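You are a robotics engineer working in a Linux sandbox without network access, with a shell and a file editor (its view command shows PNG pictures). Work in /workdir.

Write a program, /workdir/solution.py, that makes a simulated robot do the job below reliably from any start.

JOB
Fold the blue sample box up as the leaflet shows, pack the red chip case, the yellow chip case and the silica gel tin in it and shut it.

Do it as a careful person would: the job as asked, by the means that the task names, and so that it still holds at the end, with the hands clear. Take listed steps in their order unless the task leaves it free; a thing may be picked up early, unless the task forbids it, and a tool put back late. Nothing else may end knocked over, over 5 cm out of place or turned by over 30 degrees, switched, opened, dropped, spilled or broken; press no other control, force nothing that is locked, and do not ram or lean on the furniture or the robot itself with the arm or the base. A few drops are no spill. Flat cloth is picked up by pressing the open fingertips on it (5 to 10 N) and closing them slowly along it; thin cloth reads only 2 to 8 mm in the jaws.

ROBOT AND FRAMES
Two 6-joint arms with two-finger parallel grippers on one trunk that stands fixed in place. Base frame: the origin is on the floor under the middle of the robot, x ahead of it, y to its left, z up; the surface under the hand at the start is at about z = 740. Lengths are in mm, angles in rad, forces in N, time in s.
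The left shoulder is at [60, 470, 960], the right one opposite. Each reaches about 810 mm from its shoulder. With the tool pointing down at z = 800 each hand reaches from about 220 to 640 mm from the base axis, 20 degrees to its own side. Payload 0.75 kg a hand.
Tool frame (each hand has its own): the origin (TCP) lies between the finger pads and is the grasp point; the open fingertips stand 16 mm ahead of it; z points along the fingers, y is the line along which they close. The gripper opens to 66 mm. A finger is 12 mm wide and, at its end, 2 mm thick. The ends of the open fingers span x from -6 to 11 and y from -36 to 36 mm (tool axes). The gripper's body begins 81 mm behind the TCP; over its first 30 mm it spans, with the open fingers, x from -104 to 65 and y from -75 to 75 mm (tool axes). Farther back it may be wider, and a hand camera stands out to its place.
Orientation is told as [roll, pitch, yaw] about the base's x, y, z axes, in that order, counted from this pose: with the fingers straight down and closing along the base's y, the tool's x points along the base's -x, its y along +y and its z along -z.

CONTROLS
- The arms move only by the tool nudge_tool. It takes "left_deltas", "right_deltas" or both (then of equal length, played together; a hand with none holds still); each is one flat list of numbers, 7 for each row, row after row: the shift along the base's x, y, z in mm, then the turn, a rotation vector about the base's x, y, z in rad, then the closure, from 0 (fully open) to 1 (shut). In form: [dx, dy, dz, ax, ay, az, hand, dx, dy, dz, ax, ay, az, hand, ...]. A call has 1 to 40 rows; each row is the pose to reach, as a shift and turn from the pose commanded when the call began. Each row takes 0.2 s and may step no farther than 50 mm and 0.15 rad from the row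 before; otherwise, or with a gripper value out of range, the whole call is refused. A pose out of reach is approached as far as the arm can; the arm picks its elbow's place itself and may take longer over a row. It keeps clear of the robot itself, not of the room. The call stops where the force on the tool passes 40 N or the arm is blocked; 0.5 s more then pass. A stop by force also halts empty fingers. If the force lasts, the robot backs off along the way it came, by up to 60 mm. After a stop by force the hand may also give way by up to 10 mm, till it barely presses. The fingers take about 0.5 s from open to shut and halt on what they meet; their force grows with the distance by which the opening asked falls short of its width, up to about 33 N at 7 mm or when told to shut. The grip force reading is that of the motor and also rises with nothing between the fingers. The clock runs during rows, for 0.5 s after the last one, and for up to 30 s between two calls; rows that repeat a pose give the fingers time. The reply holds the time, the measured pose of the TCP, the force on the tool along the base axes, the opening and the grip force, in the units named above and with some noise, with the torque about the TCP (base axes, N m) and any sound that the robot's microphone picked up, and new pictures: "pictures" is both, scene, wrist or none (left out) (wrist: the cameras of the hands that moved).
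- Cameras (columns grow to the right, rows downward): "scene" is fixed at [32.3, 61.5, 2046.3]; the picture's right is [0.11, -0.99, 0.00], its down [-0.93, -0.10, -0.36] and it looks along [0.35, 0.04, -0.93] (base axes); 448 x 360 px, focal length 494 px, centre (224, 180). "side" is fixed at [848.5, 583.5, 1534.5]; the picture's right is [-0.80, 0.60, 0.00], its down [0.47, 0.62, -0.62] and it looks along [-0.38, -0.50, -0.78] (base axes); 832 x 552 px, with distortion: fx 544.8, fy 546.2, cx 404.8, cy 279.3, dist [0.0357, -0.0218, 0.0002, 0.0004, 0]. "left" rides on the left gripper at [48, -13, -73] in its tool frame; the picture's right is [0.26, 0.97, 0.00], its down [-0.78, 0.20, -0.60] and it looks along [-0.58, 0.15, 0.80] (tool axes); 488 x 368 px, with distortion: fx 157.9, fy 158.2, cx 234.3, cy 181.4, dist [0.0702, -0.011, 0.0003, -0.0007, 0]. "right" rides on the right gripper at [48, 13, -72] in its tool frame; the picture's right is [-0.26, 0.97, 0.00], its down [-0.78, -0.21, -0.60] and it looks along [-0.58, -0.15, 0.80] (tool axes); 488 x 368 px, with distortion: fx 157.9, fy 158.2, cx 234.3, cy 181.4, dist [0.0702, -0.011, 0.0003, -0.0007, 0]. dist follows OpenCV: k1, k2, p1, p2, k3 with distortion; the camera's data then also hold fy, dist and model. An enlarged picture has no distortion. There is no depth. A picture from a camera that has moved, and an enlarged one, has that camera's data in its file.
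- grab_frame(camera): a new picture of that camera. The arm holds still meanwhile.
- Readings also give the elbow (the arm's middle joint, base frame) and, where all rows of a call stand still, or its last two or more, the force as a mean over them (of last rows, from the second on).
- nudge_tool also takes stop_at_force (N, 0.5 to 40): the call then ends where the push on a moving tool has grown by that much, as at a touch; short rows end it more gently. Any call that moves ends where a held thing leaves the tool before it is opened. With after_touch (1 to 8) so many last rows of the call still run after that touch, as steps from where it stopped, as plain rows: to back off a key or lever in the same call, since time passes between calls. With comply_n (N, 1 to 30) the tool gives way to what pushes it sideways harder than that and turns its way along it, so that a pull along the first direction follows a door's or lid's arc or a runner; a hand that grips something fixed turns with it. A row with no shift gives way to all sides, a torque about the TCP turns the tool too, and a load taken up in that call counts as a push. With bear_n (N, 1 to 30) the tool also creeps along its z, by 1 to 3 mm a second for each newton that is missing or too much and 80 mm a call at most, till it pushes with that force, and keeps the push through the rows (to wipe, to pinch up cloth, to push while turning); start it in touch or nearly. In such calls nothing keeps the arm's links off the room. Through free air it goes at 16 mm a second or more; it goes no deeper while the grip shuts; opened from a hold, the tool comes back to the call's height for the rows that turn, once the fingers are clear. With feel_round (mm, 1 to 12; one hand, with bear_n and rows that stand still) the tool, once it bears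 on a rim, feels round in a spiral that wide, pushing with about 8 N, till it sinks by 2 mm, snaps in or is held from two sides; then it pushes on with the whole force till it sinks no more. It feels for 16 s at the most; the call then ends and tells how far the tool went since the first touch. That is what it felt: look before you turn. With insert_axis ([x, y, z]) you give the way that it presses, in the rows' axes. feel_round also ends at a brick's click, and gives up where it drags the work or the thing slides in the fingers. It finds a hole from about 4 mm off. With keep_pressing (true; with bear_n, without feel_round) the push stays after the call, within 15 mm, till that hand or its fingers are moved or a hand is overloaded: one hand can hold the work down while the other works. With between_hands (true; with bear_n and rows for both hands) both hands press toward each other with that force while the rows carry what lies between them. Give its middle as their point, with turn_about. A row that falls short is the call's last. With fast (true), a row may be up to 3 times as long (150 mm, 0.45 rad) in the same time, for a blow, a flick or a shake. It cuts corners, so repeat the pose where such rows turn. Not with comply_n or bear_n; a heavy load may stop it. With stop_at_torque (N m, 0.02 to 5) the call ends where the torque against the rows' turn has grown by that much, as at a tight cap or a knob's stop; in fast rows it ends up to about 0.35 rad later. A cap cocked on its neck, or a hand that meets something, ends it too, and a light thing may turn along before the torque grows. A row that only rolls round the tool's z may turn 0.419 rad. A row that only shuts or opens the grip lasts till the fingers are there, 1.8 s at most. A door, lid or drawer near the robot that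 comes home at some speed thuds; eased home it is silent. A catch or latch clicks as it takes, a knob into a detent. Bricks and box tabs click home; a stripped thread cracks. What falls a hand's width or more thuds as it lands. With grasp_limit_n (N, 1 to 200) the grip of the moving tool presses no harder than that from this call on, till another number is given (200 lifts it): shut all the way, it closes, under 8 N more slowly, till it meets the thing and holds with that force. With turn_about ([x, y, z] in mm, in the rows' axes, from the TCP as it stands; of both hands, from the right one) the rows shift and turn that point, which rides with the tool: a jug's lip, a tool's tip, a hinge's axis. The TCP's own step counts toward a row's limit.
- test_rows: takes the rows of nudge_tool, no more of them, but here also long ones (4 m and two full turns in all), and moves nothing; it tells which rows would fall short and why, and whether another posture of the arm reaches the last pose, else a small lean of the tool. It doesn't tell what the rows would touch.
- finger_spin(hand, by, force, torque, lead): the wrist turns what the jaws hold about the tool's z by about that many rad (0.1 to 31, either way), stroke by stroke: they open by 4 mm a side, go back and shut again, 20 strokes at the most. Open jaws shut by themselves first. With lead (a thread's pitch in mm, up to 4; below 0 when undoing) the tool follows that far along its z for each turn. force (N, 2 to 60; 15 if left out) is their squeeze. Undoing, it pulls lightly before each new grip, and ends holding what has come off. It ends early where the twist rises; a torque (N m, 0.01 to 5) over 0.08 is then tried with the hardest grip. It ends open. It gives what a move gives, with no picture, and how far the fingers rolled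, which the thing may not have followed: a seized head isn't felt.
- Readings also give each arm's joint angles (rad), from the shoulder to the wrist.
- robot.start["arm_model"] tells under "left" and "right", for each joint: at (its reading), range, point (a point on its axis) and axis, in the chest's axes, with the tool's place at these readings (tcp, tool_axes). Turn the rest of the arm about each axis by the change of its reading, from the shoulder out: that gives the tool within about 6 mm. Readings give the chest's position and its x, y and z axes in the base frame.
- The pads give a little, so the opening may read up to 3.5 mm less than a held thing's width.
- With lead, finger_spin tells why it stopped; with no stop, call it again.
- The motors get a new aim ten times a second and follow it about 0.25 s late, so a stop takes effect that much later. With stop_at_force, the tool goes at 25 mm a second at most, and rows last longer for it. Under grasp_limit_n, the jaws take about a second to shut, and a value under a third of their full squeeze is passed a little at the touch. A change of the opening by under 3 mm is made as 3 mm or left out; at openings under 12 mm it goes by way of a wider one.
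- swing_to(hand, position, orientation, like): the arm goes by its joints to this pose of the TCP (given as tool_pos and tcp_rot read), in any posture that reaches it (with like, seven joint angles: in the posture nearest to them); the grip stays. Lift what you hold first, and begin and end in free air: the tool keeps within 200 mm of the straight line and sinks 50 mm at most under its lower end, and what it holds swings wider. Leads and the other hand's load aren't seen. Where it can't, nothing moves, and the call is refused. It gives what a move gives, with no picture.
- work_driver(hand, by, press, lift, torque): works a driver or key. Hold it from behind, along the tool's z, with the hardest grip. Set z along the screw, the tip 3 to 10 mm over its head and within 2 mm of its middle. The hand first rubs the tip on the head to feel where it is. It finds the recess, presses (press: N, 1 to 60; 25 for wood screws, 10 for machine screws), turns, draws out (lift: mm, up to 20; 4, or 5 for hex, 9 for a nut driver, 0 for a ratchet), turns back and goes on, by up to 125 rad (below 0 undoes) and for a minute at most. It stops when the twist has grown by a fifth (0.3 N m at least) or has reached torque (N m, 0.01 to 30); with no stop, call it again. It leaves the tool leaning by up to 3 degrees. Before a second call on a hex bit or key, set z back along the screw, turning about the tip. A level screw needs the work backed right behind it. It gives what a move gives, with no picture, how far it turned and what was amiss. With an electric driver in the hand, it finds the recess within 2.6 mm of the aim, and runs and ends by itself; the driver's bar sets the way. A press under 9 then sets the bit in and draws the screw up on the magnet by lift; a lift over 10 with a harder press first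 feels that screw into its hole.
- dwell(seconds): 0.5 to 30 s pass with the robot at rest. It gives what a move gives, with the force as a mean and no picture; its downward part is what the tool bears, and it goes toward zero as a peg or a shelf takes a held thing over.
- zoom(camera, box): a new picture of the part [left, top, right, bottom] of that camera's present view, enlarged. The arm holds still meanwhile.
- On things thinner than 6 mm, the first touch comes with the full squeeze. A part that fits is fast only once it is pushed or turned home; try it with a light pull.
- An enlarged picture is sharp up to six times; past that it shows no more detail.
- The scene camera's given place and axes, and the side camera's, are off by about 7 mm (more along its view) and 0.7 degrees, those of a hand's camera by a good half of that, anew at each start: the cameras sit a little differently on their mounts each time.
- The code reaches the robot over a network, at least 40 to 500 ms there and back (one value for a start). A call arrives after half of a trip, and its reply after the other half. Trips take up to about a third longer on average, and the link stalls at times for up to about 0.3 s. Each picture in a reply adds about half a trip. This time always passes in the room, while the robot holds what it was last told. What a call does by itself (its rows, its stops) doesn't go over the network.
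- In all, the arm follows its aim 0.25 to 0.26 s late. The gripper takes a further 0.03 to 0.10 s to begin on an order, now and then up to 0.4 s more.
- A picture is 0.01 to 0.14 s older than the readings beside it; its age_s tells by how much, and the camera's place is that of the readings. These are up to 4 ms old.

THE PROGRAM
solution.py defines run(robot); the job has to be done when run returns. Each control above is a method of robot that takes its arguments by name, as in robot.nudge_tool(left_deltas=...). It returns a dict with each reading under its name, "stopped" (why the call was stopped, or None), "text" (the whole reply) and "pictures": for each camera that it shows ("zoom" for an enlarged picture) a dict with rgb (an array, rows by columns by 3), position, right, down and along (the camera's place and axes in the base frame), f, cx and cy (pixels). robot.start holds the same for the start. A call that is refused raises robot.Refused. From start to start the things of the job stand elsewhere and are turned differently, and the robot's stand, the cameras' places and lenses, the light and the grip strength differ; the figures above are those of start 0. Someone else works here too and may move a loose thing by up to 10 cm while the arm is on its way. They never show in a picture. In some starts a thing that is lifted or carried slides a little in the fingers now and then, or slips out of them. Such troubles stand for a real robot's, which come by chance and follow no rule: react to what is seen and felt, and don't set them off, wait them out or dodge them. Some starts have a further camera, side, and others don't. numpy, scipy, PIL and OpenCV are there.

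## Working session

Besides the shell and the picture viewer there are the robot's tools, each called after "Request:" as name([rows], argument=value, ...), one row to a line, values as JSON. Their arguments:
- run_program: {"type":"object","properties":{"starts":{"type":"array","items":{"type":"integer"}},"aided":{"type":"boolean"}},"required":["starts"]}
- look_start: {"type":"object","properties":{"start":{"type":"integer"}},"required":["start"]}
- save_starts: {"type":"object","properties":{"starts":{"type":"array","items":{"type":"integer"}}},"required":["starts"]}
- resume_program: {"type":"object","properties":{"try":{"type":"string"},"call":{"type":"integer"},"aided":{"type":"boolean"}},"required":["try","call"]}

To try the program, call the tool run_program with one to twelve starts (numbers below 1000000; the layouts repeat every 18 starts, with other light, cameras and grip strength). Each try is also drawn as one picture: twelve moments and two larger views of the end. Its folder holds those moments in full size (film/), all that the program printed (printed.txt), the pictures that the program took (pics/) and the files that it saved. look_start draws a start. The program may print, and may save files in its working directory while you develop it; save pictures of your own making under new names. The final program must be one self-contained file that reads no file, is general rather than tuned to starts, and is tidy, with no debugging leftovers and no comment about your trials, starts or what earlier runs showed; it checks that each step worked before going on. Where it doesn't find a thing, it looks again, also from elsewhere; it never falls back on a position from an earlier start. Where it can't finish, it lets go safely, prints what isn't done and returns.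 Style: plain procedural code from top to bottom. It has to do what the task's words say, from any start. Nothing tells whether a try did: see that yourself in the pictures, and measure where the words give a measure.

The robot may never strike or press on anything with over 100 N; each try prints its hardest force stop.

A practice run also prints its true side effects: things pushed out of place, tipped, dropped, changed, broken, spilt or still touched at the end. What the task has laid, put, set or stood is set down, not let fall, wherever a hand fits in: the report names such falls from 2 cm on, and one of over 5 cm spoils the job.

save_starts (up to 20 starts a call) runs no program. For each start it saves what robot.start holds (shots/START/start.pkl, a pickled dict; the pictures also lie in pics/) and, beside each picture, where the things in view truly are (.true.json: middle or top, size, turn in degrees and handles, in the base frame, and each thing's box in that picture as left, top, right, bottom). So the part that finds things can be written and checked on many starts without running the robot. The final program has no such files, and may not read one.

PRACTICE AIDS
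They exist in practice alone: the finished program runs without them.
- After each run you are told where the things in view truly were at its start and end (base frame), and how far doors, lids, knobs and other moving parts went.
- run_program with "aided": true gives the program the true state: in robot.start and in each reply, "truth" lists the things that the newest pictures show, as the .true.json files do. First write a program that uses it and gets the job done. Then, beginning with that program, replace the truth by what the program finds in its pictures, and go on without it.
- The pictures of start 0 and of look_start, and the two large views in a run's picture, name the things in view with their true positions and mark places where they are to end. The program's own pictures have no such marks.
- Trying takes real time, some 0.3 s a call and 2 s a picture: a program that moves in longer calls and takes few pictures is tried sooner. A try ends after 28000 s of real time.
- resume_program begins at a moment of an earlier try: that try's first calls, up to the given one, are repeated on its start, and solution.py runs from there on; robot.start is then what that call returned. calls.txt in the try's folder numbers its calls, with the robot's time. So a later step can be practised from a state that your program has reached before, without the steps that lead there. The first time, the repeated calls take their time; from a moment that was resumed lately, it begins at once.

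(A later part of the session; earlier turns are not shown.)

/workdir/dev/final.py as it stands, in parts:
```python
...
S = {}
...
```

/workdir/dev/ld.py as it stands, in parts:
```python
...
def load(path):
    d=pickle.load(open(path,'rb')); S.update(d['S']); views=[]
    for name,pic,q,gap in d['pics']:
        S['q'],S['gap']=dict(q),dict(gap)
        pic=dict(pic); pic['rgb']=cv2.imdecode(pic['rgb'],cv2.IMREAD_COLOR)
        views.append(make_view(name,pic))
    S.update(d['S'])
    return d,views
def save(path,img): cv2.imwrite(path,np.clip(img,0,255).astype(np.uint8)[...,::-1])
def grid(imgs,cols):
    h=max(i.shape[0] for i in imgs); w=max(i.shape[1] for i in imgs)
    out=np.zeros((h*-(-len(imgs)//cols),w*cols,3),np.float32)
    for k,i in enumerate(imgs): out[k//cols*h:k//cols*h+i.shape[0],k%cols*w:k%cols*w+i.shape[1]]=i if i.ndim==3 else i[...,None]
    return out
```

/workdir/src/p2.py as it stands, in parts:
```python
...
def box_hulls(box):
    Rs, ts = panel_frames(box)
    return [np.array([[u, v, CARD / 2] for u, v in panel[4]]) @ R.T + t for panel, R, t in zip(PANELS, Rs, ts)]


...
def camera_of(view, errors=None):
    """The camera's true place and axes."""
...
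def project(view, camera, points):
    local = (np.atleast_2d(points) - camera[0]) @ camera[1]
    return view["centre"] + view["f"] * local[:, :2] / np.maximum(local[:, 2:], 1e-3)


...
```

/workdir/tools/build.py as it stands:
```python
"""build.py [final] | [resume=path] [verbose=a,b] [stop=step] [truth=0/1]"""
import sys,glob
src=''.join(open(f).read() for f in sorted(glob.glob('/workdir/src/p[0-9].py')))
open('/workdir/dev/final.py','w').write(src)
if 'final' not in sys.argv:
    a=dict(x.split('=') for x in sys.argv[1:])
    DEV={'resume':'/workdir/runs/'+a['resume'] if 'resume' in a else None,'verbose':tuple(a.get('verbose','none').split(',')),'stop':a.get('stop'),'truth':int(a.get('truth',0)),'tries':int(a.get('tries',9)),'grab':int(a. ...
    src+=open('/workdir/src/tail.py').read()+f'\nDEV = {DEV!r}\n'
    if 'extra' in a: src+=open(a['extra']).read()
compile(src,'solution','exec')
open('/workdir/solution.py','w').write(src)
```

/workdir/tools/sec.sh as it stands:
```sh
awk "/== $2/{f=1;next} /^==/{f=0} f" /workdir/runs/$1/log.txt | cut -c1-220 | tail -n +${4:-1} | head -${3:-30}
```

Request:
run_program(starts=[11,4,8,1], aided=true)

```text
start 11: the program ran to its end; ended at 1248 s after 500 calls; force stops 0; side effects: none; picture: runs/057_start11/film.png
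truly, at the start (base frame, mm): blue sample box middle [468.0, 283.0, 741.0], turned 22.0 degrees; red chip case middle [372.0, -82.0, 749.0], turned -97.0 degrees; blue sample box inside top [468.0, 284.0, 743.0], turned 22.0 degrees; yellow chip case middle [503.0, 21.0, 749.0], turned -103.0 degrees; silica gel tin middle [261.0, 147.0, 748.0], turned 49.0 degrees; blue sample box back wall middle [426.0, 387.0, 741.0], turned to -0.0 degrees (shut 90.0, open 0.0); blue sample box lid middle [387.0, 486.0, 741.0], turned to 0.0 degrees (shut 90.0, open 0.0); blue sample box left back ear middle [327.0, 347.0, 741.0], turned to 0.0 degrees (shut 90.0, open 0.0); blue sample box left lid wing middle [296.0, 453.0, 741.0], turned to 0.0 degrees (shut 90.0, open 0.0); blue sample box right back ear middle [526.0, 426.0, 741.0], turned to 0.0 degrees (shut 90.0, open 0.0); blue sample box right lid wing middle [475.0, 525.0, 741.0], turned to 0.0 degrees (shut 90.0, open 0.0); blue sample box left front ear middle [411.0, 139.0, 741.0], turned to -0.0 degrees (shut 90.0, open 0.0); blue sample box left side middle [369.0, 243.0, 741.0], turned to -0.0 degrees (shut 90.0, open 0.0); blue sample box lid flap middle [349.0, 581.0, 741.0], turned to 0.0 degrees (shut 90.0, open 0.0); blue sample box right side middle [568.0, 323.0, 741.0], turned to -0.0 degrees (shut 90.0, open 0.0); blue sample box inner wall middle [531.0, 125.0, 741.0], turned to -0.0 degrees (shut 90.0, open 0.0)
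truly, at the end (base frame, mm): blue sample box middle [403.0, -23.0, 741.0], turned -15.0 degrees; red chip case middle [363.0, -30.0, 752.0], turned -15.0 degrees; blue sample box inside top [404.0, -21.0, 743.0], turned -15.0 degrees; yellow chip case middle [430.0, -46.0, 752.0], turned 75.0 degrees; silica gel tin middle [418.0, 19.0, 751.0], turned -52.0 degrees; blue sample box wall top middle [382.0, -104.0, 793.0], turned to 80.0 degrees (shut 90.0, open 0.0); blue sample box front wall middle [381.0, -107.0, 767.0], turned to 89.5 degrees (shut 90.0, open 0.0); blue sample box left front ear middle [332.0, -91.0, 767.0], turned to 89.6 degrees (shut 90.0, open 0.0); blue sample box inner wall middle [383.0, -100.0, 769.0], turned to 99.1 degrees (shut 90.0, open 0.0); blue sample box right front ear middle [433.0, -117.0, 767.0], turned to 89.6 degrees (shut 90.0, open 0.0); blue sample box lid flap middle [384.0, -96.0, 765.0], turned to 85.3 degrees (shut 90.0, open 0.0); blue sample box left back ear middle [373.0, 71.0, 767.0], turned to 89.5 degrees (shut 90.0, open 0.0); blue sample box back wall middle [425.0, 62.0, 767.0], turned to 87.8 degrees (shut 90.0, open 0.0); blue sample box lid middle [405.0, -16.0, 789.0], turned to 94.5 degrees (shut 90.0, open 0.0); blue sample box left side middle [324.0, -3.0, 767.0], turned to 89.6 degrees (shut 90.0, open 0.0); blue sample box left lid wing middle [330.0, 0.0, 769.0], turned to 91.6 degrees (shut 90.0, open 0.0)
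truly, parts that move: blue sample box back wall turns from 90 (shut) to 0 (open) degrees: -0 at the start, -2 to 90.5 on the way, 87.8 at the end; blue sample box lid turns from 90 (shut) to 0 (open) degrees: 0 at the start, -1.6 to 94.5 on the way, 94.5 at the end; blue sample box left back ear turns from 90 (shut) to 0 (open) degrees: 0 at the start, -50.1 to 155.1 on the way, 89.5 at the end; blue sample box left lid wing turns from 90 (shut) to 0 (open) degrees: 0 at the start, 0 to 172 on the way, 91.6 at the end; blue sample box right back ear turns from 90 (shut) to 0 (open) degrees: 0 at the start, -28.3 to 164.1 on the way, 89.5 at the end; blue sample box right lid wing turns from 90 (shut) to 0 (open) degrees: 0 at the start, 0 to 172 on the way, 90.6 at the end; blue sample box left front ear turns from 90 (shut) to 0 (open) degrees: -0 at the start, -50.2 to 160.3 on the way, 89.6 at the end; blue sample box left side turns from 90 (shut) to 0 (open) degrees: -0 at the start, -7.6 to 152.3 on the way, 89.6 at the end
Trying to roll the front wall over: the inner wall does not go in. Looking again.
Trying to pack the silica gel tin: stopped in row 14 (right hand): the held thing left the tool; the commanded pose is now the measured one. Looking again.
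DONE

start 4: the program ran to its end; ended at 929 s after 370 calls; force stops 0; side effects: none; picture: runs/057_start4/film.png
truly, at the start (base frame, mm): blue sample box middle [391.0, -35.0, 741.0], turned 144.0 degrees; red chip case middle [571.0, -501.0, 749.0], turned -6.0 degrees; blue sample box inside top [390.0, -36.0, 743.0], turned 144.0 degrees; yellow chip case middle [511.0, -419.0, 749.0], turned -12.0 degrees; silica gel tin middle [407.0, 371.0, 748.0], turned 132.0 degrees; blue sample box right side middle [304.0, 28.0, 741.0], turned to 0.0 degrees (shut 90.0, open 0.0); blue sample box right front ear middle [370.0, 119.0, 741.0], turned to -0.0 degrees (shut 90.0, open 0.0); blue sample box left lid wing middle [340.0, -272.0, 741.0], turned to 0.0 degrees (shut 90.0, open 0.0); blue sample box front wall middle [457.0, 57.0, 741.0], turned to -0.0 degrees (shut 90.0, open 0.0); blue sample box left back ear middle [413.0, -188.0, 741.0], turned to 0.0 degrees (shut 90.0, open 0.0); blue sample box wall top middle [474.0, 80.0, 741.0], turned to -0.0 degrees (shut 90.0, open 0.0); blue sample box right back ear middle [239.0, -63.0, 741.0], turned to 0.0 degrees (shut 90.0, open 0.0); blue sample box inner wall middle [490.0, 103.0, 741.0], turned to -0.0 degrees (shut 90.0, open 0.0); blue sample box back wall middle [326.0, -126.0, 741.0], turned to -0.0 degrees (shut 90.0, open 0.0); blue sample box left side middle [478.0, -97.0, 741.0], turned to -0.0 degrees (shut 90.0, open 0.0); blue sample box left front ear middle [544.0, -6.0, 741.0], turned to -0.0 degrees (shut 90.0, open 0.0)
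truly, at the end (base frame, mm): blue sample box middle [389.0, 25.0, 741.0], turned -164.0 degrees; red chip case middle [427.0, 49.0, 752.0], turned 15.0 degrees; blue sample box inside top [389.0, 23.0, 743.0], turned -164.0 degrees; yellow chip case middle [364.0, 31.0, 752.0], turned 16.0 degrees; silica gel tin middle [402.0, -21.0, 751.0], turned 87.0 degrees; blue sample box wall top middle [366.0, 105.0, 793.0], turned to 80.3 degrees (shut 90.0, open 0.0); blue sample box front wall middle [365.0, 108.0, 767.0], turned to 89.5 degrees (shut 90.0, open 0.0); blue sample box right front ear middle [316.0, 91.0, 767.0], turned to 89.6 degrees (shut 90.0, open 0.0); blue sample box inner wall middle [367.0, 102.0, 768.0], turned to 98.8 degrees (shut 90.0, open 0.0); blue sample box left front ear middle [416.0, 119.0, 767.0], turned to 89.6 degrees (shut 90.0, open 0.0); blue sample box lid flap middle [369.0, 97.0, 765.0], turned to 85.1 degrees (shut 90.0, open 0.0); blue sample box right back ear middle [361.0, -70.0, 767.0], turned to 89.5 degrees (shut 90.0, open 0.0); blue sample box back wall middle [413.0, -59.0, 767.0], turned to 87.7 degrees (shut 90.0, open 0.0); blue sample box lid middle [391.0, 18.0, 789.0], turned to 94.6 degrees (shut 90.0, open 0.0); blue sample box right side middle [310.0, 3.0, 767.0], turned to 89.7 degrees (shut 90.0, open 0.0); blue sample box right lid wing middle [316.0, 0.0, 769.0], turned to 90.4 degrees (shut 90.0, open 0.0)
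truly, parts that move: blue sample box right side turns from 90 (shut) to 0 (open) degrees: 0 at the start, -8.7 to 149.4 on the way, 89.7 at the end; blue sample box right front ear turns from 90 (shut) to 0 (open) degrees: -0 at the start, -38.9 to 160.7 on the way, 89.6 at the end; blue sample box left lid wing turns from 90 (shut) to 0 (open) degrees: 0 at the start, 0 to 172 on the way, 91.6 at the end; blue sample box front wall turns from 90 (shut) to 0 (open) degrees: -0 at the start, -0 to 90.5 on the way, 89.5 at the end; blue sample box left back ear turns from 90 (shut) to 0 (open) degrees: 0 at the start, -32.4 to 159.2 on the way, 89.5 at the end; blue sample box wall top turns from 90 (shut) to 0 (open) degrees: -0 at the start, -0 to 97.5 on the way, 80.3 at the end; blue sample box right back ear turns from 90 (shut) to 0 (open) degrees: 0 at the start, -38.8 to 158.4 on the way, 89.5 at the end; blue sample box inner wall turns from 90 (shut) to 0 (open) degrees: -0 at the start, -0 to 107 on the way, 98.8 at the end
DONE

start 8: the program ran to its end; ended at 1268 s after 481 calls; force stops 0; side effects: none; picture: runs/057_start8/film.png
truly, at the start (base frame, mm): blue sample box middle [388.0, 50.0, 741.0], turned -169.0 degrees; red chip case middle [358.0, -366.0, 749.0], turned -45.0 degrees; blue sample box inside top [388.0, 48.0, 743.0], turned -169.0 degrees; yellow chip case middle [642.0, -388.0, 749.0], turned -27.0 degrees; silica gel tin middle [479.0, 288.0, 748.0], turned 52.0 degrees; blue sample box right side middle [283.0, 30.0, 741.0], turned to -0.0 degrees (shut 90.0, open 0.0); blue sample box right front ear middle [262.0, 140.0, 741.0], turned to -0.0 degrees (shut 90.0, open 0.0); blue sample box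 right lid wing middle [335.0, -187.0, 741.0], turned to 0.0 degrees (shut 90.0, open 0.0); blue sample box front wall middle [367.0, 160.0, 741.0], turned to -0.0 degrees (shut 90.0, open 0.0); blue sample box wall top middle [362.0, 189.0, 741.0], turned to -0.0 degrees (shut 90.0, open 0.0); blue sample box right back ear middle [304.0, -80.0, 741.0], turned to 0.0 degrees (shut 90.0, open 0.0); blue sample box inner wall middle [356.0, 217.0, 741.0], turned to -0.0 degrees (shut 90.0, open 0.0); blue sample box lid middle [429.0, -165.0, 741.0], turned to 0.0 degrees (shut 90.0, open 0.0); blue sample box back wall middle [409.0, -60.0, 741.0], turned to -0.0 degrees (shut 90.0, open 0.0); blue sample box lid flap middle [448.0, -266.0, 741.0], turned to 0.0 degrees (shut 90.0, open 0.0); blue sample box left side middle [493.0, 70.0, 741.0], turned to -0.0 degrees (shut 90.0, open 0.0)
truly, at the end (base frame, mm): blue sample box middle [408.0, 41.0, 741.0], turned -171.0 degrees; red chip case middle [447.0, 56.0, 752.0], turned -83.0 degrees; blue sample box inside top [408.0, 39.0, 743.0], turned -171.0 degrees; yellow chip case middle [378.0, 45.0, 752.0], turned 9.0 degrees; silica gel tin middle [423.0, -12.0, 751.0], turned 1.0 degrees; blue sample box wall top middle [395.0, 123.0, 793.0], turned to 87.0 degrees (shut 90.0, open 0.0); blue sample box right front ear middle [343.0, 115.0, 767.0], turned to 89.6 degrees (shut 90.0, open 0.0); blue sample box front wall middle [394.0, 127.0, 767.0], turned to 89.4 degrees (shut 90.0, open 0.0); blue sample box right lid wing middle [345.0, -46.0, 857.0], turned to 92.3 degrees (shut 90.0, open 0.0); blue sample box inner wall middle [395.0, 120.0, 768.0], turned to 92.2 degrees (shut 90.0, open 0.0); blue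 sample box lid middle [423.0, -54.0, 859.0], turned to 56.1 degrees (shut 90.0, open 0.0); blue sample box left front ear middle [446.0, 132.0, 767.0], turned to 89.6 degrees (shut 90.0, open 0.0); blue sample box lid flap middle [419.0, -25.0, 957.0], turned to -0.5 degrees (shut 90.0, open 0.0); blue sample box right back ear middle [369.0, -51.0, 767.0], turned to 86.8 degrees (shut 90.0, open 0.0); blue sample box back wall middle [424.0, -61.0, 761.0], turned to 50.4 degrees (shut 90.0, open 0.0); blue sample box right side middle [327.0, 28.0, 767.0], turned to 89.6 degrees (shut 90.0, open 0.0)
truly, parts that move: blue sample box right side turns from 90 (shut) to 0 (open) degrees: -0 at the start, -7.9 to 154.3 on the way, 89.6 at the end; blue sample box right front ear turns from 90 (shut) to 0 (open) degrees: -0 at the start, -56.9 to 157.7 on the way, 89.6 at the end; blue sample box right lid wing turns from 90 (shut) to 0 (open) degrees: 0 at the start, 0 to 172 on the way, 92.3 at the end; blue sample box front wall turns from 90 (shut) to 0 (open) degrees: -0 at the start, -0 to 90.8 on the way, 89.4 at the end; blue sample box wall top turns from 90 (shut) to 0 (open) degrees: -0 at the start, -0 to 98.5 on the way, 87 at the end; blue sample box right back ear turns from 90 (shut) to 0 (open) degrees: 0 at the start, -56.8 to 159.1 on the way, 86.8 at the end; blue sample box inner wall turns from 90 (shut) to 0 (open) degrees: -0 at the start, -0 to 109.5 on the way, 92.2 at the end; blue sample box lid turns from 90 (shut) to 0 (open) degrees: 0 at the start, -2.1 to 93.3 on the way, 56.1 at the end
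Trying to roll the front wall over: the inner wall does not go in. Looking again.
Trying to crease the wings: the card is not between the pads. Looking again.
GAVE UP DEV: no more tries

start 1: the program ran to its end; ended at 1121 s after 392 calls; force stops 0; side effects: none; picture: runs/057_start1/film.png
truly, at the start (base frame, mm): blue sample box middle [479.0, 60.0, 741.0], turned 1.0 degrees; red chip case middle [469.0, -342.0, 749.0], turned -5.0 degrees; blue sample box inside top [479.0, 62.0, 743.0], turned 1.0 degrees; yellow chip case middle [521.0, -248.0, 749.0], turned -117.0 degrees; silica gel tin middle [309.0, 342.0, 748.0], turned 10.0 degrees; blue sample box left front ear middle [373.0, -54.0, 741.0], turned to -0.0 degrees (shut 90.0, open 0.0); blue sample box inner wall middle [481.0, -109.0, 741.0], turned to -0.0 degrees (shut 90.0, open 0.0); blue sample box wall top middle [481.0, -81.0, 741.0], turned to -0.0 degrees (shut 90.0, open 0.0); blue sample box left back ear middle [370.0, 170.0, 741.0], turned to 0.0 degrees (shut 90.0, open 0.0); blue sample box front wall middle [480.0, -52.0, 741.0], turned to -0.0 degrees (shut 90.0, open 0.0); blue sample box left side middle [372.0, 59.0, 741.0], turned to -0.0 degrees (shut 90.0, open 0.0); blue sample box left lid wing middle [379.0, 281.0, 741.0], turned to 0.0 degrees (shut 90.0, open 0.0); blue sample box back wall middle [477.0, 172.0, 741.0], turned to -0.0 degrees (shut 90.0, open 0.0); blue sample box right front ear middle [587.0, -51.0, 741.0], turned to -0.0 degrees (shut 90.0, open 0.0); blue sample box lid middle [476.0, 279.0, 741.0], turned to 0.0 degrees (shut 90.0, open 0.0); blue sample box right side middle [586.0, 62.0, 741.0], turned to -0.0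 degrees (shut 90.0, open 0.0)
truly, at the end (base frame, mm): blue sample box middle [398.0, -18.0, 741.0], turned -14.0 degrees; red chip case middle [352.0, -23.0, 752.0], turned 166.0 degrees; blue sample box inside top [398.0, -16.0, 743.0], turned -14.0 degrees; yellow chip case middle [415.0, -39.0, 752.0], turned -16.0 degrees; silica gel tin middle [408.0, 30.0, 751.0], turned 157.0 degrees; blue sample box wall top middle [378.0, -99.0, 793.0], turned to 80.7 degrees (shut 90.0, open 0.0); blue sample box front wall middle [377.0, -102.0, 767.0], turned to 89.5 degrees (shut 90.0, open 0.0); blue sample box left front ear middle [327.0, -86.0, 767.0], turned to 89.6 degrees (shut 90.0, open 0.0); blue sample box inner wall middle [378.0, -95.0, 768.0], turned to 98.4 degrees (shut 90.0, open 0.0); blue sample box lid flap middle [380.0, -91.0, 765.0], turned to 85.2 degrees (shut 90.0, open 0.0); blue sample box right front ear middle [428.0, -111.0, 766.0], turned to 89.6 degrees (shut 90.0, open 0.0); blue sample box left back ear middle [367.0, 76.0, 767.0], turned to 89.5 degrees (shut 90.0, open 0.0); blue sample box back wall middle [420.0, 67.0, 767.0], turned to 87.7 degrees (shut 90.0, open 0.0); blue sample box lid middle [400.0, -11.0, 789.0], turned to 94.6 degrees (shut 90.0, open 0.0); blue sample box left side middle [319.0, 2.0, 767.0], turned to 89.9 degrees (shut 90.0, open 0.0); blue sample box left lid wing middle [326.0, 5.0, 769.0], turned to 94.6 degrees (shut 90.0, open 0.0)
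truly, parts that move: blue sample box left front ear turns from 90 (shut) to 0 (open) degrees: -0 at the start, -51.5 to 160.9 on the way, 89.6 at the end; blue sample box inner wall turns from 90 (shut) to 0 (open) degrees: -0 at the start, -0 to 109.8 on the way, 98.4 at the end; blue sample box wall top turns from 90 (shut) to 0 (open) degrees: -0 at the start, -0 to 98.3 on the way, 80.7 at the end; blue sample box left back ear turns from 90 (shut) to 0 (open) degrees: 0 at the start, -51.5 to 153.1 on the way, 89.5 at the end; blue sample box front wall turns from 90 (shut) to 0 (open) degrees: -0 at the start, -0 to 90.5 on the way, 89.5 at the end; blue sample box left side turns from 90 (shut) to 0 (open) degrees: -0 at the start, -8.6 to 152.8 on the way, 89.9 at the end; blue sample box left lid wing turns from 90 (shut) to 0 (open) degrees: 0 at the start, 0 to 172 on the way, 94.6 at the end; blue sample box back wall turns from 90 (shut) to 0 (open) degrees: -0 at the start, -2.1 to 90.6 on the way, 87.7 at the end
DONE
```

```bash
cd /workdir; grep -v '^  c' runs/057_start8/log.txt | grep -v notice | cut -c1-200
```

```text
 survey (384,48,-170)  truth [388.  50.] -169.0
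== clear_away_red call 33
 look4 t115 (388,50,-169)  | err -4.0,-1.6,-0.6  cpu1
== clear_away_yel call 49
== clear_away_sil call 49
== crease_sides call 49
 look5 t203 (393,-1,-139) s- 48 s+ 45 | err -4.2,-1.7,-0.8  cpu1
== press_sides call 79
 look6 t285 (395,0,-139) s- 91 fe--29 be--29 s+ 87 fe+-15 be+-15 | err -4.6,-2.0,-0.5 fe-:+109  cpu7
== fold_front_ears call 108
 look7 t312 (418,-6,-175) s- 90 fe--29 be--29 s+ 87 fe+-15 be+-15 | err -4.3,-1.6,-0.4 fe-:+109  cpu1
 look8 t353 (421,-6,-175) s- 90 fe--29 be--29 s+ 87 fe+ 87 be+-14 | err -4.0,-1.6,-0.7  cpu4
 look9 t399 (419,-3,-175) s- 91 fe- 85 be--29 s+ 87 fe+ 87 be+-14 | err -4.4,-1.8,-0.1  cpu3
== fold_back_ears call 147
 look10 t472 (423,-4,-175) s- 90 fe- 85 be- 86 s+ 88 fe+ 87 be+ 88 | err -4.1,-1.8,-0.3  cpu3
== crease_front call 173
 look11 t528 (427,-4,-175) fr+30 s- 88 fe- 85 be- 86 s+ 87 fe+ 87 be+ 88 | err -4.4,-1.9,-0.6  cpu2
== roll_front call 194
Trying to roll the front wall over: the inner wall does not go in. Looking again.
 look12 t589 (423,-2,-177) fr+90 top+70 in+109 s- 91 fe- 90 be- 86 s+ 90 fe+ 90 be+ 87 | err -4.5,-1.4,-0.7 top:-89 fe-:-4  cpu5
     heard click, click
 look13 t650 (422,1,-177) fr+90 top+81 in+98 s- 91 fe- 90 be- 86 s+ 89 fe+ 90 be+ 87 | err -3.6,-1.6,-0.0 top:-10 in:-79 fe-:-5  cpu4
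== crease_back call 244
 look14 t690 (422,4,-176) fr+90 top+81 in+98 back+31 s- 92 fe- 90 be- 88 s+ 89 fe+ 90 be+ 87 | err -3.6,-1.7,-0.7 fe-:-5  cpu1
== crease_flap call 262
 look15 t728 (434,4,-179) fr+90 top+81 in+98 back+26 lid-2 flap+53 s- 91 fe- 90 be- 87 s+ 89 fe+ 90 be+ 87 | err -3.8,-1.8,-0.7 fe-:-5  cpu2
== crease_wings call 278
 look16 t751 (301,-1,-90) fr+90 top+81 in+98 back+26 lid-2 flap+53 s- 91 fe- 90 be- 87 s+ 89 fe+ 90 be+ 86 | err -4.0,-0.5,-0.7 fe-:-5  cpu1
Trying to crease the wings: the card is not between the pads. Looking again.
 look17 t781 (301,-1,-90) fr+90 top+81 in+98 back+26 lid-2 flap+53 s- 91 fe- 90 be- 87 s+ 89 fe+ 90 be+ 86 | err -4.1,-0.3,-0.8 fe-:-5 fe+:-4  cpu2
 look18 t814 (301,-2,-91) fr+90 top+81 in+98 back+24 flap+53 s- 91 fe- 90 be- 87 w- 49 s+ 89 fe+ 90 be+ 86 w+ 51 | err -3.1,-0.5,-0.0 fe-:-5 fe+:-4  cpu2
== press_wings call 314
 look19 t887 (305,-3,-91) fr+90 top+81 in+98 back+24 flap+53 s- 91 fe- 90 be- 87 w- 94 s+ 89 fe+ 90 be+ 86 w+ 93 | err -3.0,0.3,-0.1 fe-:-5 fe+:-4  cpu2
== pack_red call 334
 look22 t923 (305,-3,-91) fr+90 top+81 in+98 back+24 flap+53 s- 91 fe- 90 be- 87 w- 94 s+ 89 fe+ 90 be+ 86 w+ 93 | err -2.9,0.2,-0.1 fe-:-5 fe+:-4  cpu1
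== pack_yel call 350
 look25 t961 (305,-3,-91) fr+90 top+81 in+98 back+24 flap+53 s- 91 fe- 90 be- 87 w- 94 s+ 89 fe+ 90 be+ 86 w+ 93 | err -2.8,0.2,-0.1 fe-:-5 fe+:-4  cpu1
== pack_sil call 367
 look28 t995 (305,-3,-91) fr+90 top+81 in+98 back+24 flap+53 s- 91 fe- 90 be- 87 w- 94 s+ 89 fe+ 90 be+ 86 w+ 93 | err -2.8,0.2,-0.1 fe-:-5 fe+:-4  cpu1
== shut_lid call 383
 look29 t1020 (404,20,-164) fr+90 top+81 in+98 back+24 flap+53 s- 90 fe- 90 be- 86 w- 94 s+ 89 fe+ 90 be+ 86 w+ 93 | err -3.4,-1.6,-0.7 fe-:-5 fe+:-4  cpu1
 look30 t1087 (410,19,-164) fr+89 top+87 in+92 back+50 lid+55 s- 90 fe- 90 be- 87 w- 92 s+ 89 fe+ 90 be+ 89 w+ 91 | err -2.8,-1.3,-0.5 top:-7 in:+8 fe-:-5 fe+:-4  cpu5
 look31 t1164 (404,44,-172) fr+89 top+87 in+93 back+50 lid+56 s- 90 fe- 90 be- 87 w- 92 s+ 89 fe+ 90 be+ 89 w+ 91 | err -2.7,-1.1,-0.2 top:-7 in:+7 flap:+6 fe-:-5 fe+:-4  cpu5
 look32 t1194 (404,22,-166) fr+90 top+87 in+93 back+50 lid+56 s- 90 fe- 90 be- 87 w- 92 s+ 90 fe+ 90 be+ 88 w+ 91 | err -2.1,-1.2,-0.3 top:-7 in:+7 flap:+6 fe-:-5 fe+:-4  cpu1
 look33 t1265 (408,41,-171) fr+89 top+87 in+92 back+50 lid+56 s- 90 fe- 90 be- 87 w- 92 s+ 90 fe+ 90 be+ 89 w+ 91 | err -2.6,-1.0,-0.2 top:-8 in:+8 fe-:-6 fe+:-4  cpu5
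GAVE UP DEV: no more tries
```

View /workdir/runs/057_start8/film.png

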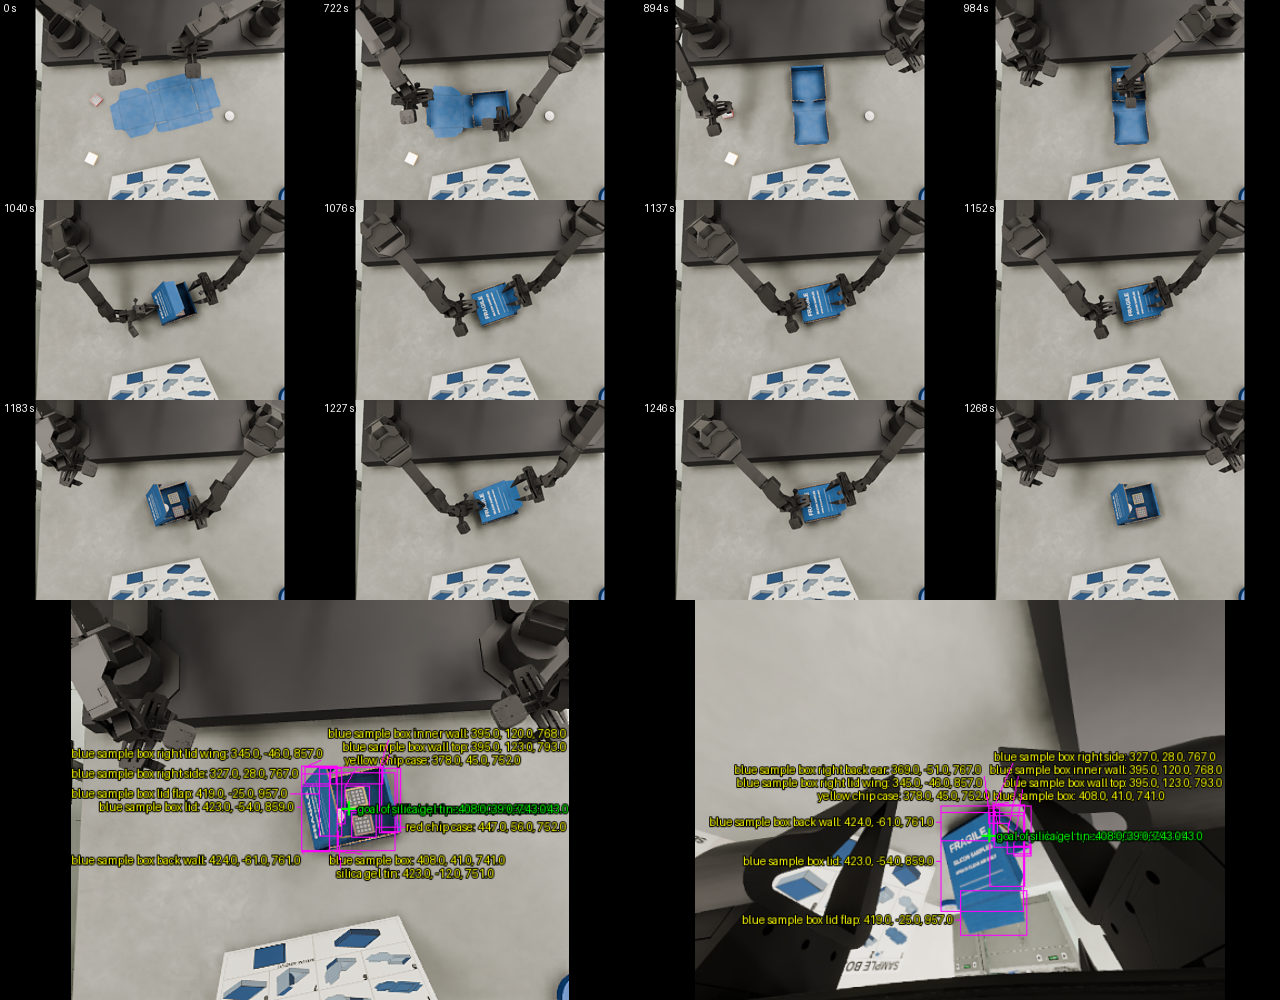

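```bash
cd /workdir && tools/sec.sh 057_start8 shut_lid 22 | cut -c1-200; echo; tools/sec.sh 057_start4 shut_lid 22 | cut -c1-200 | tail -n +7
```

```text
  c385 t1001 | r [-82,10,91] e[-3,0,3] F[-1,-1,0] g39.6 | (305,-3,-91) 
  c387 t1005 | r [-83,9,28] e[-3,-1,3] F[0,-1,1] g2.0 | (306,-3,-91) 
  c389 t1009 | r [-11,20,31] e[-4,-2,2] F[0,0,-1] g2.0 | (403,20,-164) tilt1 s- 90
  c391 t1013 | r [-83,12,93] e[-1,2,0] F[0,-1,0] g36.0 | (404,20,-164) 
 look29 t1020 (404,20,-164) fr+90 top+81 in+98 back+24 flap+53 s- 90 fe- 90 be- 86 w- 94 s+ 89 fe+ 90 be+ 86 w+ 93 | err -3.4,-1.6,-0.7 fe-:-5 fe+:-4  cpu1
  c396 t1031 | l [-1,-82,57] e[-1,1,3] F[0,-6,20] g56.3 | r [0,352,82] e[0,2,-2] F[3,2,-2] g0.0 | (405,20,-164) 
  c398 t1040 | r [-3,83,61] e[-3,1,-4] F[-1,10,1] g56.8 | (405,20,-164) back+90 lid+21 be- 91 be+ 91
  c400 t1045 | r [-1,70,54] e[-1,0,-2] F[0,3,1] g54.6 | (405,20,-164) lid+66
  c402 t1051 | l [-3,-86,137] e[-3,1,-1] F[0,0,0] g56.6 | (404,22,-164) 
  c404 t1056 | l [1,-68,98] e[1,-2,-1] F[-1,-9,4] g56.9 | r [1,73,53] e[1,4,-2] F[-2,8,4] g52.9 | (407,20,-165) tilt1 back+86 lid+78 flap+62 fe+ 90
  c406 t1061 | l [1,-71,65] e[1,2,8] F[-3,-11,8] g56.6 | r [3,74,47] e[3,7,-3] F[2,6,2] g50.6 | (410,17,-164) back+87 lid+89 flap+37
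  c408 t1063 | r [3,74,48] e[3,7,-1] F[-2,9,9] g50.0 | (410,17,-164) 
  c410 t1068 | l [-4,-54,101] e[-4,1,1] F[1,0,0] g56.6 | r [3,70,48] e[3,3,0] F[-1,2,10] g50.0 | (409,18,-164) back+91 lid+87 flap+26 be- 93 be+ 94
  c412 t1073 | l [-3,-50,59] e[-3,5,6] F[0,-1,14] g56.6 | r [3,70,47] e[3,4,0] F[3,0,1] g49.6 | (410,19,-164) top+87 in+92 back+87 lid+93 flap-32 be- 89 w- 93 be+ 89
  c414 t1076 | r [1,111,108] e[1,1,-2] F[3,0,0] g49.4 | (410,19,-164) 
  c416 t1079 | l [-6,-48,109] e[-3,2,0] F[1,1,-2] g56.6 | (410,19,-164) back+86 lid+76 flap-4
 look30 t1087 (410,19,-164) fr+89 top+87 in+92 back+50 lid+55 s- 90 fe- 90 be- 87 w- 92 s+ 89 fe+ 90 be+ 89 w+ 91 | err -2.8,-1.3,-0.5 top:-7 in:+8 fe-:-5 fe+:-4  cpu5
  c422 t1104 | l [-2,-88,52] e[-2,-5,-2] F[-2,-1,16] g56.3 | r [0,352,84] e[0,2,0] F[-1,0,0] g0.0 | (410,19,-164) back+50 lid+55 be- 87 be+ 88
  c424 t1113 | r [-2,83,63] e[-2,1,-2] F[-3,9,2] g57.1 | (411,19,-164) back+90 lid+57 be- 90 be+ 90
  c426 t1118 | r [-2,71,51] e[-2,1,-5] F[0,1,-1] g52.5 | (410,19,-164) lid+70
  c428 t1125 | l [-2,-70,166] e[-2,-3,0] F[-1,0,0] g56.6 | (409,23,-165) back+88 lid+71
  c430 t1132 | l [2,-70,98] e[2,-4,-1] F[1,-4,1] g56.8 | r [-9,60,51] e[-9,-10,-4] F[-1,2,-2] g53.1 | (408,30,-168) back+86 lid+80

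  c350 t884 | r [-4,80,64] e[-4,-2,-1] F[-3,7,0] g57.0 | (396,20,-164) back+90 lid+18 be- 90 be+ 90
  c352 t889 | r [-2,67,56] e[-2,-3,0] F[2,1,2] g54.2 | (396,20,-164) lid+59
  c354 t895 | l [-2,-86,139] e[-2,1,1] F[0,0,0] g57.0 | (396,19,-164) 
  c356 t900 | l [-1,-67,97] e[-1,-1,-2] F[0,-3,1] g57.0 | r [-1,65,56] e[-1,-4,1] F[3,2,2] g54.6 | (397,21,-164) lid+60 flap+112
  c358 t904 | l [-2,-72,57] e[-2,1,-1] F[0,-1,-2] g57.0 | r [-3,58,54] e[-3,-9,4] F[1,2,7] g49.7 | (394,27,-164) lid+70 flap+118
  c360 t906 | r [-2,57,54] e[-2,-10,5] F[2,2,13] g49.7 | (394,28,-164) flap+119
  c362 t911 | l [0,-55,102] e[0,0,2] F[-1,-1,0] g57.0 | r [-9,59,40] e[-9,-8,-8] F[2,-2,6] g49.7 | (389,25,-164) back+88 lid+95 flap+85
  c364 t915 | l [-2,-56,53] e[-2,-1,0] F[-1,-3,14] g57.0 | r [-1,67,43] e[-1,0,-4] F[3,0,-1] g49.3 | (389,25,-164) 
  c366 t918 | r [1,111,108] e[1,1,-2] F[2,-1,0] g49.3 | (389,25,-164) 
  c368 t921 | l [-2,-55,107] e[0,1,-3] F[1,1,-2] g57.0 | (389,25,-164) 
 look25 t929 (389,25,-164) fr+90 top+80 in+99 back+88 lid+95 flap+85 s- 90 fe- 90 be- 90 w- 90 s+ 91 fe+ 90 be+ 90 w+ 92 | err 7.5,-6.0,-0.5 back:+7 lid:-7 flap:-15 be+:-4  cpu2
DONE
```

```bash
cd /workdir && for s in 11 1; do tools/sec.sh 057_start$s shut_lid 22 | cut -c1-200 | tail -n +7; echo; done
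```

```text
  c480 t1202 | l [-5,80,63] e[-5,-2,-2] F[-1,8,0] g56.6 | (409,-17,-15) back+90 lid+19 be- 90 be+ 90
  c482 t1206 | l [-3,68,55] e[-3,-2,-1] F[1,3,2] g54.0 | (409,-17,-15) lid+61
  c484 t1213 | r [0,-87,139] e[0,0,1] F[1,1,0] g57.0 | (409,-19,-15) 
  c486 t1218 | r [1,-68,98] e[1,-3,-1] F[0,-5,1] g57.0 | l [-4,68,54] e[-4,-2,-1] F[-2,5,0] g54.0 | (408,-20,-15) back+85 lid+71 flap+98
  c488 t1223 | r [-1,-74,57] e[-1,-1,-1] F[0,-4,-1] g57.0 | l [-4,64,48] e[-4,-3,-1] F[-2,5,3] g51.4 | (408,-20,-14) back+87 lid+83 flap+111
  c490 t1225 | l [-4,64,47] e[-4,-3,-2] F[0,4,7] g51.1 | (408,-20,-14) lid+86 flap+115
  c492 t1229 | r [-1,-55,102] e[-1,0,2] F[0,0,0] g57.0 | l [-8,59,42] e[-8,-8,-6] F[0,1,9] g48.8 | (403,-23,-15) back+89 lid+93 flap+87 be- 91 be+ 91
  c494 t1234 | r [-2,-57,51] e[-2,-2,-2] F[0,-2,12] g57.0 | l [-1,67,45] e[-1,0,-2] F[2,0,-1] g48.5 | (403,-23,-15) back+88 lid+94 flap+85 be- 90 be+ 90
  c496 t1237 | l [0,109,109] e[0,-1,-1] F[4,-1,0] g48.5 | (403,-23,-15) 
  c498 t1240 | r [-2,-56,109] e[-1,0,-1] F[1,1,-1] g57.0 | (403,-23,-15) 
 look38 t1248 (403,-23,-15) fr+90 top+80 in+99 back+88 lid+94 flap+85 s- 90 fe- 90 be- 90 w- 92 s+ 90 fe+ 90 be+ 90 w+ 91 | err -6.0,-2.2,0.1 lid:+5 flap:-32 fe-:-10 be-:-6 fe+:-8  cpu2
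DONE

  c372 t1068 | l [-3,81,64] e[-3,-1,0] F[-1,7,0] g56.3 | (403,-12,-15) back+90 lid+18 be- 90 be+ 90
  c374 t1073 | l [-1,69,55] e[-1,0,0] F[1,2,1] g53.6 | (403,-12,-15) lid+61
  c376 t1080 | r [-2,-87,137] e[-2,0,-1] F[0,0,0] g56.7 | (402,-14,-15) 
  c378 t1086 | r [0,-68,97] e[0,-2,-2] F[1,-4,1] g56.7 | l [-2,68,54] e[-2,-1,-1] F[2,4,1] g53.6 | (402,-15,-15) back+85 lid+71 flap+103
  c380 t1091 | r [-4,-73,57] e[-4,1,-1] F[-2,-3,-1] g56.7 | l [-2,63,50] e[-2,-5,0] F[5,1,3] g50.8 | (402,-16,-15) back+90 lid+78 flap+119
  c382 t1094 | l [-2,62,48] e[-2,-5,-1] F[-2,5,9] g50.8 | (402,-16,-15) lid+82 flap+132
  c384 t1099 | r [-3,-55,98] e[-3,0,-2] F[0,-1,0] g56.7 | l [-5,59,43] e[-5,-8,-5] F[7,-4,5] g49.0 | (398,-20,-14) back+88 lid+95 flap+86
  c386 t1104 | r [-3,-55,53] e[-3,0,0] F[1,-1,15] g56.7 | l [-1,66,45] e[-1,-1,-2] F[0,1,-1] g48.2 | (398,-18,-14) flap+85
  c388 t1108 | l [0,112,109] e[0,2,-1] F[0,0,-2] g48.2 | (398,-18,-14) 
  c390 t1112 | r [-5,-56,109] e[-2,-1,-1] F[0,0,-1] g56.7 | (398,-18,-14) 
 look30 t1120 (398,-18,-14) fr+90 top+81 in+98 back+88 lid+95 flap+85 s- 90 fe- 90 be- 90 w- 95 s+ 92 fe+ 90 be+ 90 w+ 95 | err 1.2,2.1,-0.2 back:+6 lid:-7 flap:-20  cpu3
DONE
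```

```bash
cd /workdir && for s in 8 11; do tools/sec.sh 057_start$s roll_front 30 | cut -c1-170 | tail -n +5; echo; done; for s in 4 1; do tools/sec.sh 057_start$s roll_front 10 | cut -c1-170 | tail -n +5; echo; done
```

```text
  c205 t563 | l [34,-78,38] e[0,-2,1] F[-3,-5,3] g56.1 | (428,-3,-175) top+98 in+16 s- 91 fe- 94 s+ 92 fe+ 94
  c207 t567 | l [33,-76,13] e[-1,1,4] F[2,6,2] g31.5 | (428,-3,-175) in+58 fe- 91 fe+ 92
  c209 t570 | l [33,-80,14] e[-1,3,6] F[0,-1,6] g14.8 | (428,-2,-175) fr+89 top+72 in+100 fe- 90 fe+ 90
Trying to roll the front wall over: the inner wall does not go in. Looking again.
  c211 t572 | l [34,-83,14] e[1,-3,0] F[3,3,2] g8.7 | (428,-2,-175) top+71 in+109
  c213 t575 | r [-21,23,9] e[0,0,0] F[-2,1,0] g34.8 | (425,-2,-177) 
  c215 t578 | l [32,-84,59] e[-1,-1,0] F[2,2,-1] g32.5 | (425,-1,-177) top+70
  c217 t581 | r [-25,43,48] e[0,-1,-1] F[3,-3,-1] g59.2 | (423,-2,-177) 
 look12 t589 (423,-2,-177) fr+90 top+70 in+109 s- 91 fe- 90 be- 86 s+ 90 fe+ 90 be+ 87 | err -4.5,-1.4,-0.7 top:-89 fe-:-4  cpu5
  c223 t605 | r [-21,25,9] e[3,1,5] F[-3,4,25] g35.3 | (423,0,-177) 
  c225 t610 | l [30,-149,41] e[-4,-2,-2] F[-1,-1,0] g66.0 | (423,0,-177) 
  c227 t618 | l [33,-63,43] e[-1,1,2] F[0,0,0] g52.0 | (423,0,-177) 
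  c229 t622 | l [36,-84,4] e[2,-8,-5] F[0,1,0] g30.2 | (423,0,-177) 
  c231 t624 | l [32,-85,4] e[-2,-2,-4] F[0,0,-1] g8.7 | (422,1,-177) in+110
  c233 t626 | l [34,-83,19] e[0,0,-1] F[3,3,-1] g15.7 | (422,1,-177) 
  c235 t630 | l [32,-85,18] e[-2,-2,-2] F[1,1,-1] g9.1 | (422,1,-177) 
     heard click, click
  c237 t633 | l [32,-85,5] e[-2,-2,-7] F[2,3,9] g9.0 | (422,1,-177) top+81 in+100
  c239 t638 | l [33,-83,108] e[-1,0,-2] F[4,5,-1] g35.9 | (422,1,-177) in+98
  c241 t642 | r [-23,26,109] e[-1,2,-1] F[-2,1,-1] g35.3 | (422,1,-177) 
 look13 t650 (422,1,-177) fr+90 top+81 in+98 s- 91 fe- 90 be- 86 s+ 89 fe+ 90 be+ 87 | err -3.6,-1.6,-0.0 top:-10 in:-79 fe-:-5  cpu4

  c280 t730 | r [34,-76,36] e[0,0,-1] F[2,1,2] g55.9 | (421,12,-4) top+89 in+27 s+ 89
  c282 t733 | r [35,-76,12] e[1,1,3] F[0,4,2] g30.7 | (421,12,-4) top+97 in+60
  c284 t736 | r [34,-79,13] e[0,4,5] F[-1,0,0] g18.5 | (421,12,-4) top+80 in+88
Trying to roll the front wall over: the inner wall does not go in. Looking again.
  c286 t739 | l [-26,24,7] e[1,0,1] F[2,-1,0] g37.0 | (418,10,-1) fr+90 top+71 in+110
  c288 t741 | r [36,-83,14] e[0,0,0] F[2,1,0] g8.5 | (418,10,-1) 
  c290 t743 | l [-30,43,47] e[-1,-2,0] F[2,-2,-1] g60.7 | (417,10,0) s- 88 be+ 87
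  c292 t746 | r [35,-83,60] e[0,0,1] F[2,3,-1] g32.2 | (417,9,0) 
 look18 t754 (417,9,0) fr+90 top+70 in+108 s- 88 fe- 90 be- 83 s+ 90 fe+ 90 be+ 87 | err -6.1,-2.8,-0.5 top:+4 in:-7 fe-:-9 fe+:-8  cpu2
  c297 t767 | l [-25,25,6] e[-1,1,2] F[-5,6,25] g36.6 | (417,9,0) 
  c299 t773 | r [34,-146,44] e[0,0,1] F[3,1,-1] g65.9 | (417,9,0) 
  c301 t780 | r [34,-63,46] e[0,1,5] F[-4,-3,0] g51.8 | (417,9,0) 
  c303 t784 | r [38,-86,4] e[4,-10,-4] F[-1,-1,-2] g30.7 | (417,9,0) 
  c305 t786 | r [34,-85,5] e[0,-2,-3] F[3,4,2] g8.9 | (416,7,-1) top+72
  c307 t788 | r [35,-83,20] e[1,0,0] F[4,3,-1] g15.9 | (416,7,-1) top+74 in+104
  c309 t791 | r [35,-85,20] e[1,-2,0] F[-2,-4,-1] g9.2 | (416,7,-1) top+77
     heard click, click
  c311 t795 | r [35,-85,6] e[1,-2,-6] F[3,3,6] g8.9 | (416,6,-1) top+80 in+100
  c313 t799 | r [33,-83,110] e[-1,0,0] F[-1,-1,-2] g35.9 | (416,6,-1) 
  c315 t803 | l [-28,24,109] e[-2,0,-1] F[-1,1,-1] g36.6 | (416,7,-1) 
 look19 t810 (416,7,-1) fr+90 top+80 in+99 s- 89 fe- 90 be- 83 s+ 89 fe+ 90 be+ 87 | err -5.4,-3.6,-0.5 top:-6 fe-:-9 fe+:-8  cpu2

  c183 t489 | l [34,-78,36] e[0,-2,-2] F[2,2,0] g55.6 | (418,-12,-174) top+90 in+25 s+ 89
  c185 t492 | l [36,-78,10] e[2,-2,1] F[-1,1,0] g29.4 | (418,-12,-175) fr+89 top+97 in+58
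  c187 t495 | l [38,-85,12] e[4,-2,4] F[-2,-4,0] g8.0 | (419,-13,-175) fr+90 top+73 in+107 s- 88 s+ 88
  c189 t497 | l [33,-83,19] e[-1,0,-1] F[4,5,-1] g16.1 | (419,-13,-175) top+76 in+102
  c191 t499 | l [34,-85,19] e[0,-2,-1] F[-3,-4,-4] g8.8 | (419,-13,-175) top+78
     heard click, click

  c217 t635 | r [34,-76,37] e[0,0,-1] F[2,2,2] g55.6 | (419,10,-4) top+96 in+18
  c219 t639 | r [36,-75,13] e[2,1,4] F[-3,-1,1] g30.6 | (420,10,-4) in+57
  c221 t643 | r [38,-83,15] e[4,0,7] F[-4,-7,1] g8.5 | (420,10,-4) top+70 in+110
  c223 t646 | r [34,-82,22] e[0,1,2] F[3,4,0] g16.4 | (420,10,-4) in+109
  c225 t649 | r [34,-83,20] e[0,0,0] F[-1,-2,0] g8.8 | (421,10,-4) 
     heard click, click
```

```bash
cd /workdir && cat dev/t_look.py dev/ld.py; ls runs/057_start8/*.pkl | head -40 | xargs -n1 basename | tr '\n' ' '
```

```text
import sys; sys.path.insert(0,'/workdir/dev')
from ld import *
import time
SHORT = [p[0].replace("front_ear", "fe").replace("back_ear", "be").replace("side", "s").replace("wing", "w").replace("front", "fr").replace("inner", "in") for p in PANELS[1:]]
rng=np.random.default_rng(int(sys.argv[2]) if len(sys.argv)>2 else 0)
for f in sorted(sum((glob.glob('/workdir/runs/'+g) for g in sys.argv[1].split(',')),[])):
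    if 'survey' in f: continue
    d,V=load(f)
    if 'guess' not in d or d['truth'] is None: continue
    V=V[:3]; t=d['truth']; s=f.split('runs/')[1][:-4].replace('_start','s').replace('look_','')
    loose=d['loose']+(('flap',) if 'shut' in f and d['loose'] else ())
    for mode in ('guess','wrong'):
        g=d['guess'].copy(); t0=time.time()
        if mode=='wrong':
            for n in loose:
                for i in named(n): g[i]=np.clip(t[i]+rad(rng.uniform(-60,60)),rad(-10),rad(100))
            g[:3]=t[:3]+rng.normal(0,1,3)*[10,10,.05]
        box,a=fit_box(V,g,loose)
        e=box-t; e[2]=wrap(e[2])
        s+=f" | {a:.2f} {e[0]:.0f},{e[1]:.0f},{np.degrees(e[2]):.1f} "+" ".join(f"{n}:{x:+.0f}" for n,x in zip(SHORT,np.degrees(e[3:])) if abs(x)>3.5)
    print(s,f'{time.time()-t0:.0f}s',flush=True)
"""loads dumps"""
import sys,pickle,glob; sys.path.insert(0,'/workdir/dev')
import final as P
from final import *
np.set_printoptions(suppress=True,precision=1,linewidth=200)
def load(path):
    d=pickle.load(open(path,'rb')); S.update(d['S']); views=[]
    for name,pic,q,gap in d['pics']:
        S['q'],S['gap']=dict(q),dict(gap)
        pic=dict(pic); pic['rgb']=cv2.imdecode(pic['rgb'],cv2.IMREAD_COLOR)
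        views.append(make_view(name,pic))
    S.update(d['S'])
    return d,views
def save(path,img): cv2.imwrite(path,np.clip(img,0,255).astype(np.uint8)[...,::-1])
def grid(imgs,cols):
    h=max(i.shape[0] for i in imgs); w=max(i.shape[1] for i in imgs)
    out=np.zeros((h*-(-len(imgs)//cols),w*cols,3),np.float32)
    for k,i in enumerate(imgs): out[k//cols*h:k//cols*h+i.shape[0],k%cols*w:k%cols*w+i.shape[1]]=i if i.ndim==3 else i[...,None]
    return out
cp_clear_away_red.pkl cp_clear_away_sil.pkl cp_clear_away_yel.pkl cp_crease_back.pkl cp_crease_flap.pkl cp_crease_front.pkl cp_crease_sides.pkl cp_crease_wings.pkl cp_fold_back_ears.pkl cp_fold_front_ears.pkl cp_pack_red.pkl cp_pack_sil.pkl cp_pack_yel.pkl cp_press_sides.pkl cp_press_wings.pkl cp_roll_front.pkl cp_shut_lid.pkl look_01_survey.pkl look_02_notice_red.pkl look_03_notice_red.pkl look_04_clear_away_red.pkl look_05_crease_sides.pkl look_06_press_sides.pkl look_07_fold_front_ears.pkl look_08_fold_front_ears.pkl look_09_fold_front_ears.pkl look_10_fold_back_ears.pkl look_11_crease_front.pkl look_12_roll_front.pkl look_13_roll_front.pkl look_14_crease_back.pkl look_15_crease_flap.pkl look_16_crease_wings.pkl look_17_crease_wings.pkl look_18_crease_wings.pkl look_19_press_wings.pkl look_20_notice_red.pkl look_21_notice_red.pkl look_22_pack_red.pkl look_23_notice_yel.pkl 
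```

```bash
cd /workdir && python3 tools/build.py final && cat > dev/t_over.py <<'E'
import sys; sys.path.insert(0,'/workdir/dev')
from ld import *
d,V=load('/workdir/runs/'+sys.argv[1]); V=V[:3]
t=d['truth'].copy(); t[:3]=S['box'][:3]
out=[]
for v in V:
    im=v['rgb'].copy(); cam=camera_of(v)
    px=np.vstack([project(v,cam,h) for h in box_hulls(t)]); lo=np.clip(px.min(0)-15,0,None).astype(int); hi=(px.max(0)+15).astype(int)
    k=420/max(hi-lo); im=cv2.resize(im[lo[1]:hi[1],lo[0]:hi[0]],None,fx=k,fy=k,interpolation=cv2.INTER_CUBIC)
    for h in box_hulls(t): cv2.polylines(im,[np.round((project(v,cam,h)-lo+0.5)*k).astype(np.int32)],True,(255,0,0),1)
    out.append(im)
save('/workdir/view/o.png',grid(out,3))
E
python3 dev/t_over.py 057_start8/look_06_press_sides.pkl
```

```text
(no output)
```

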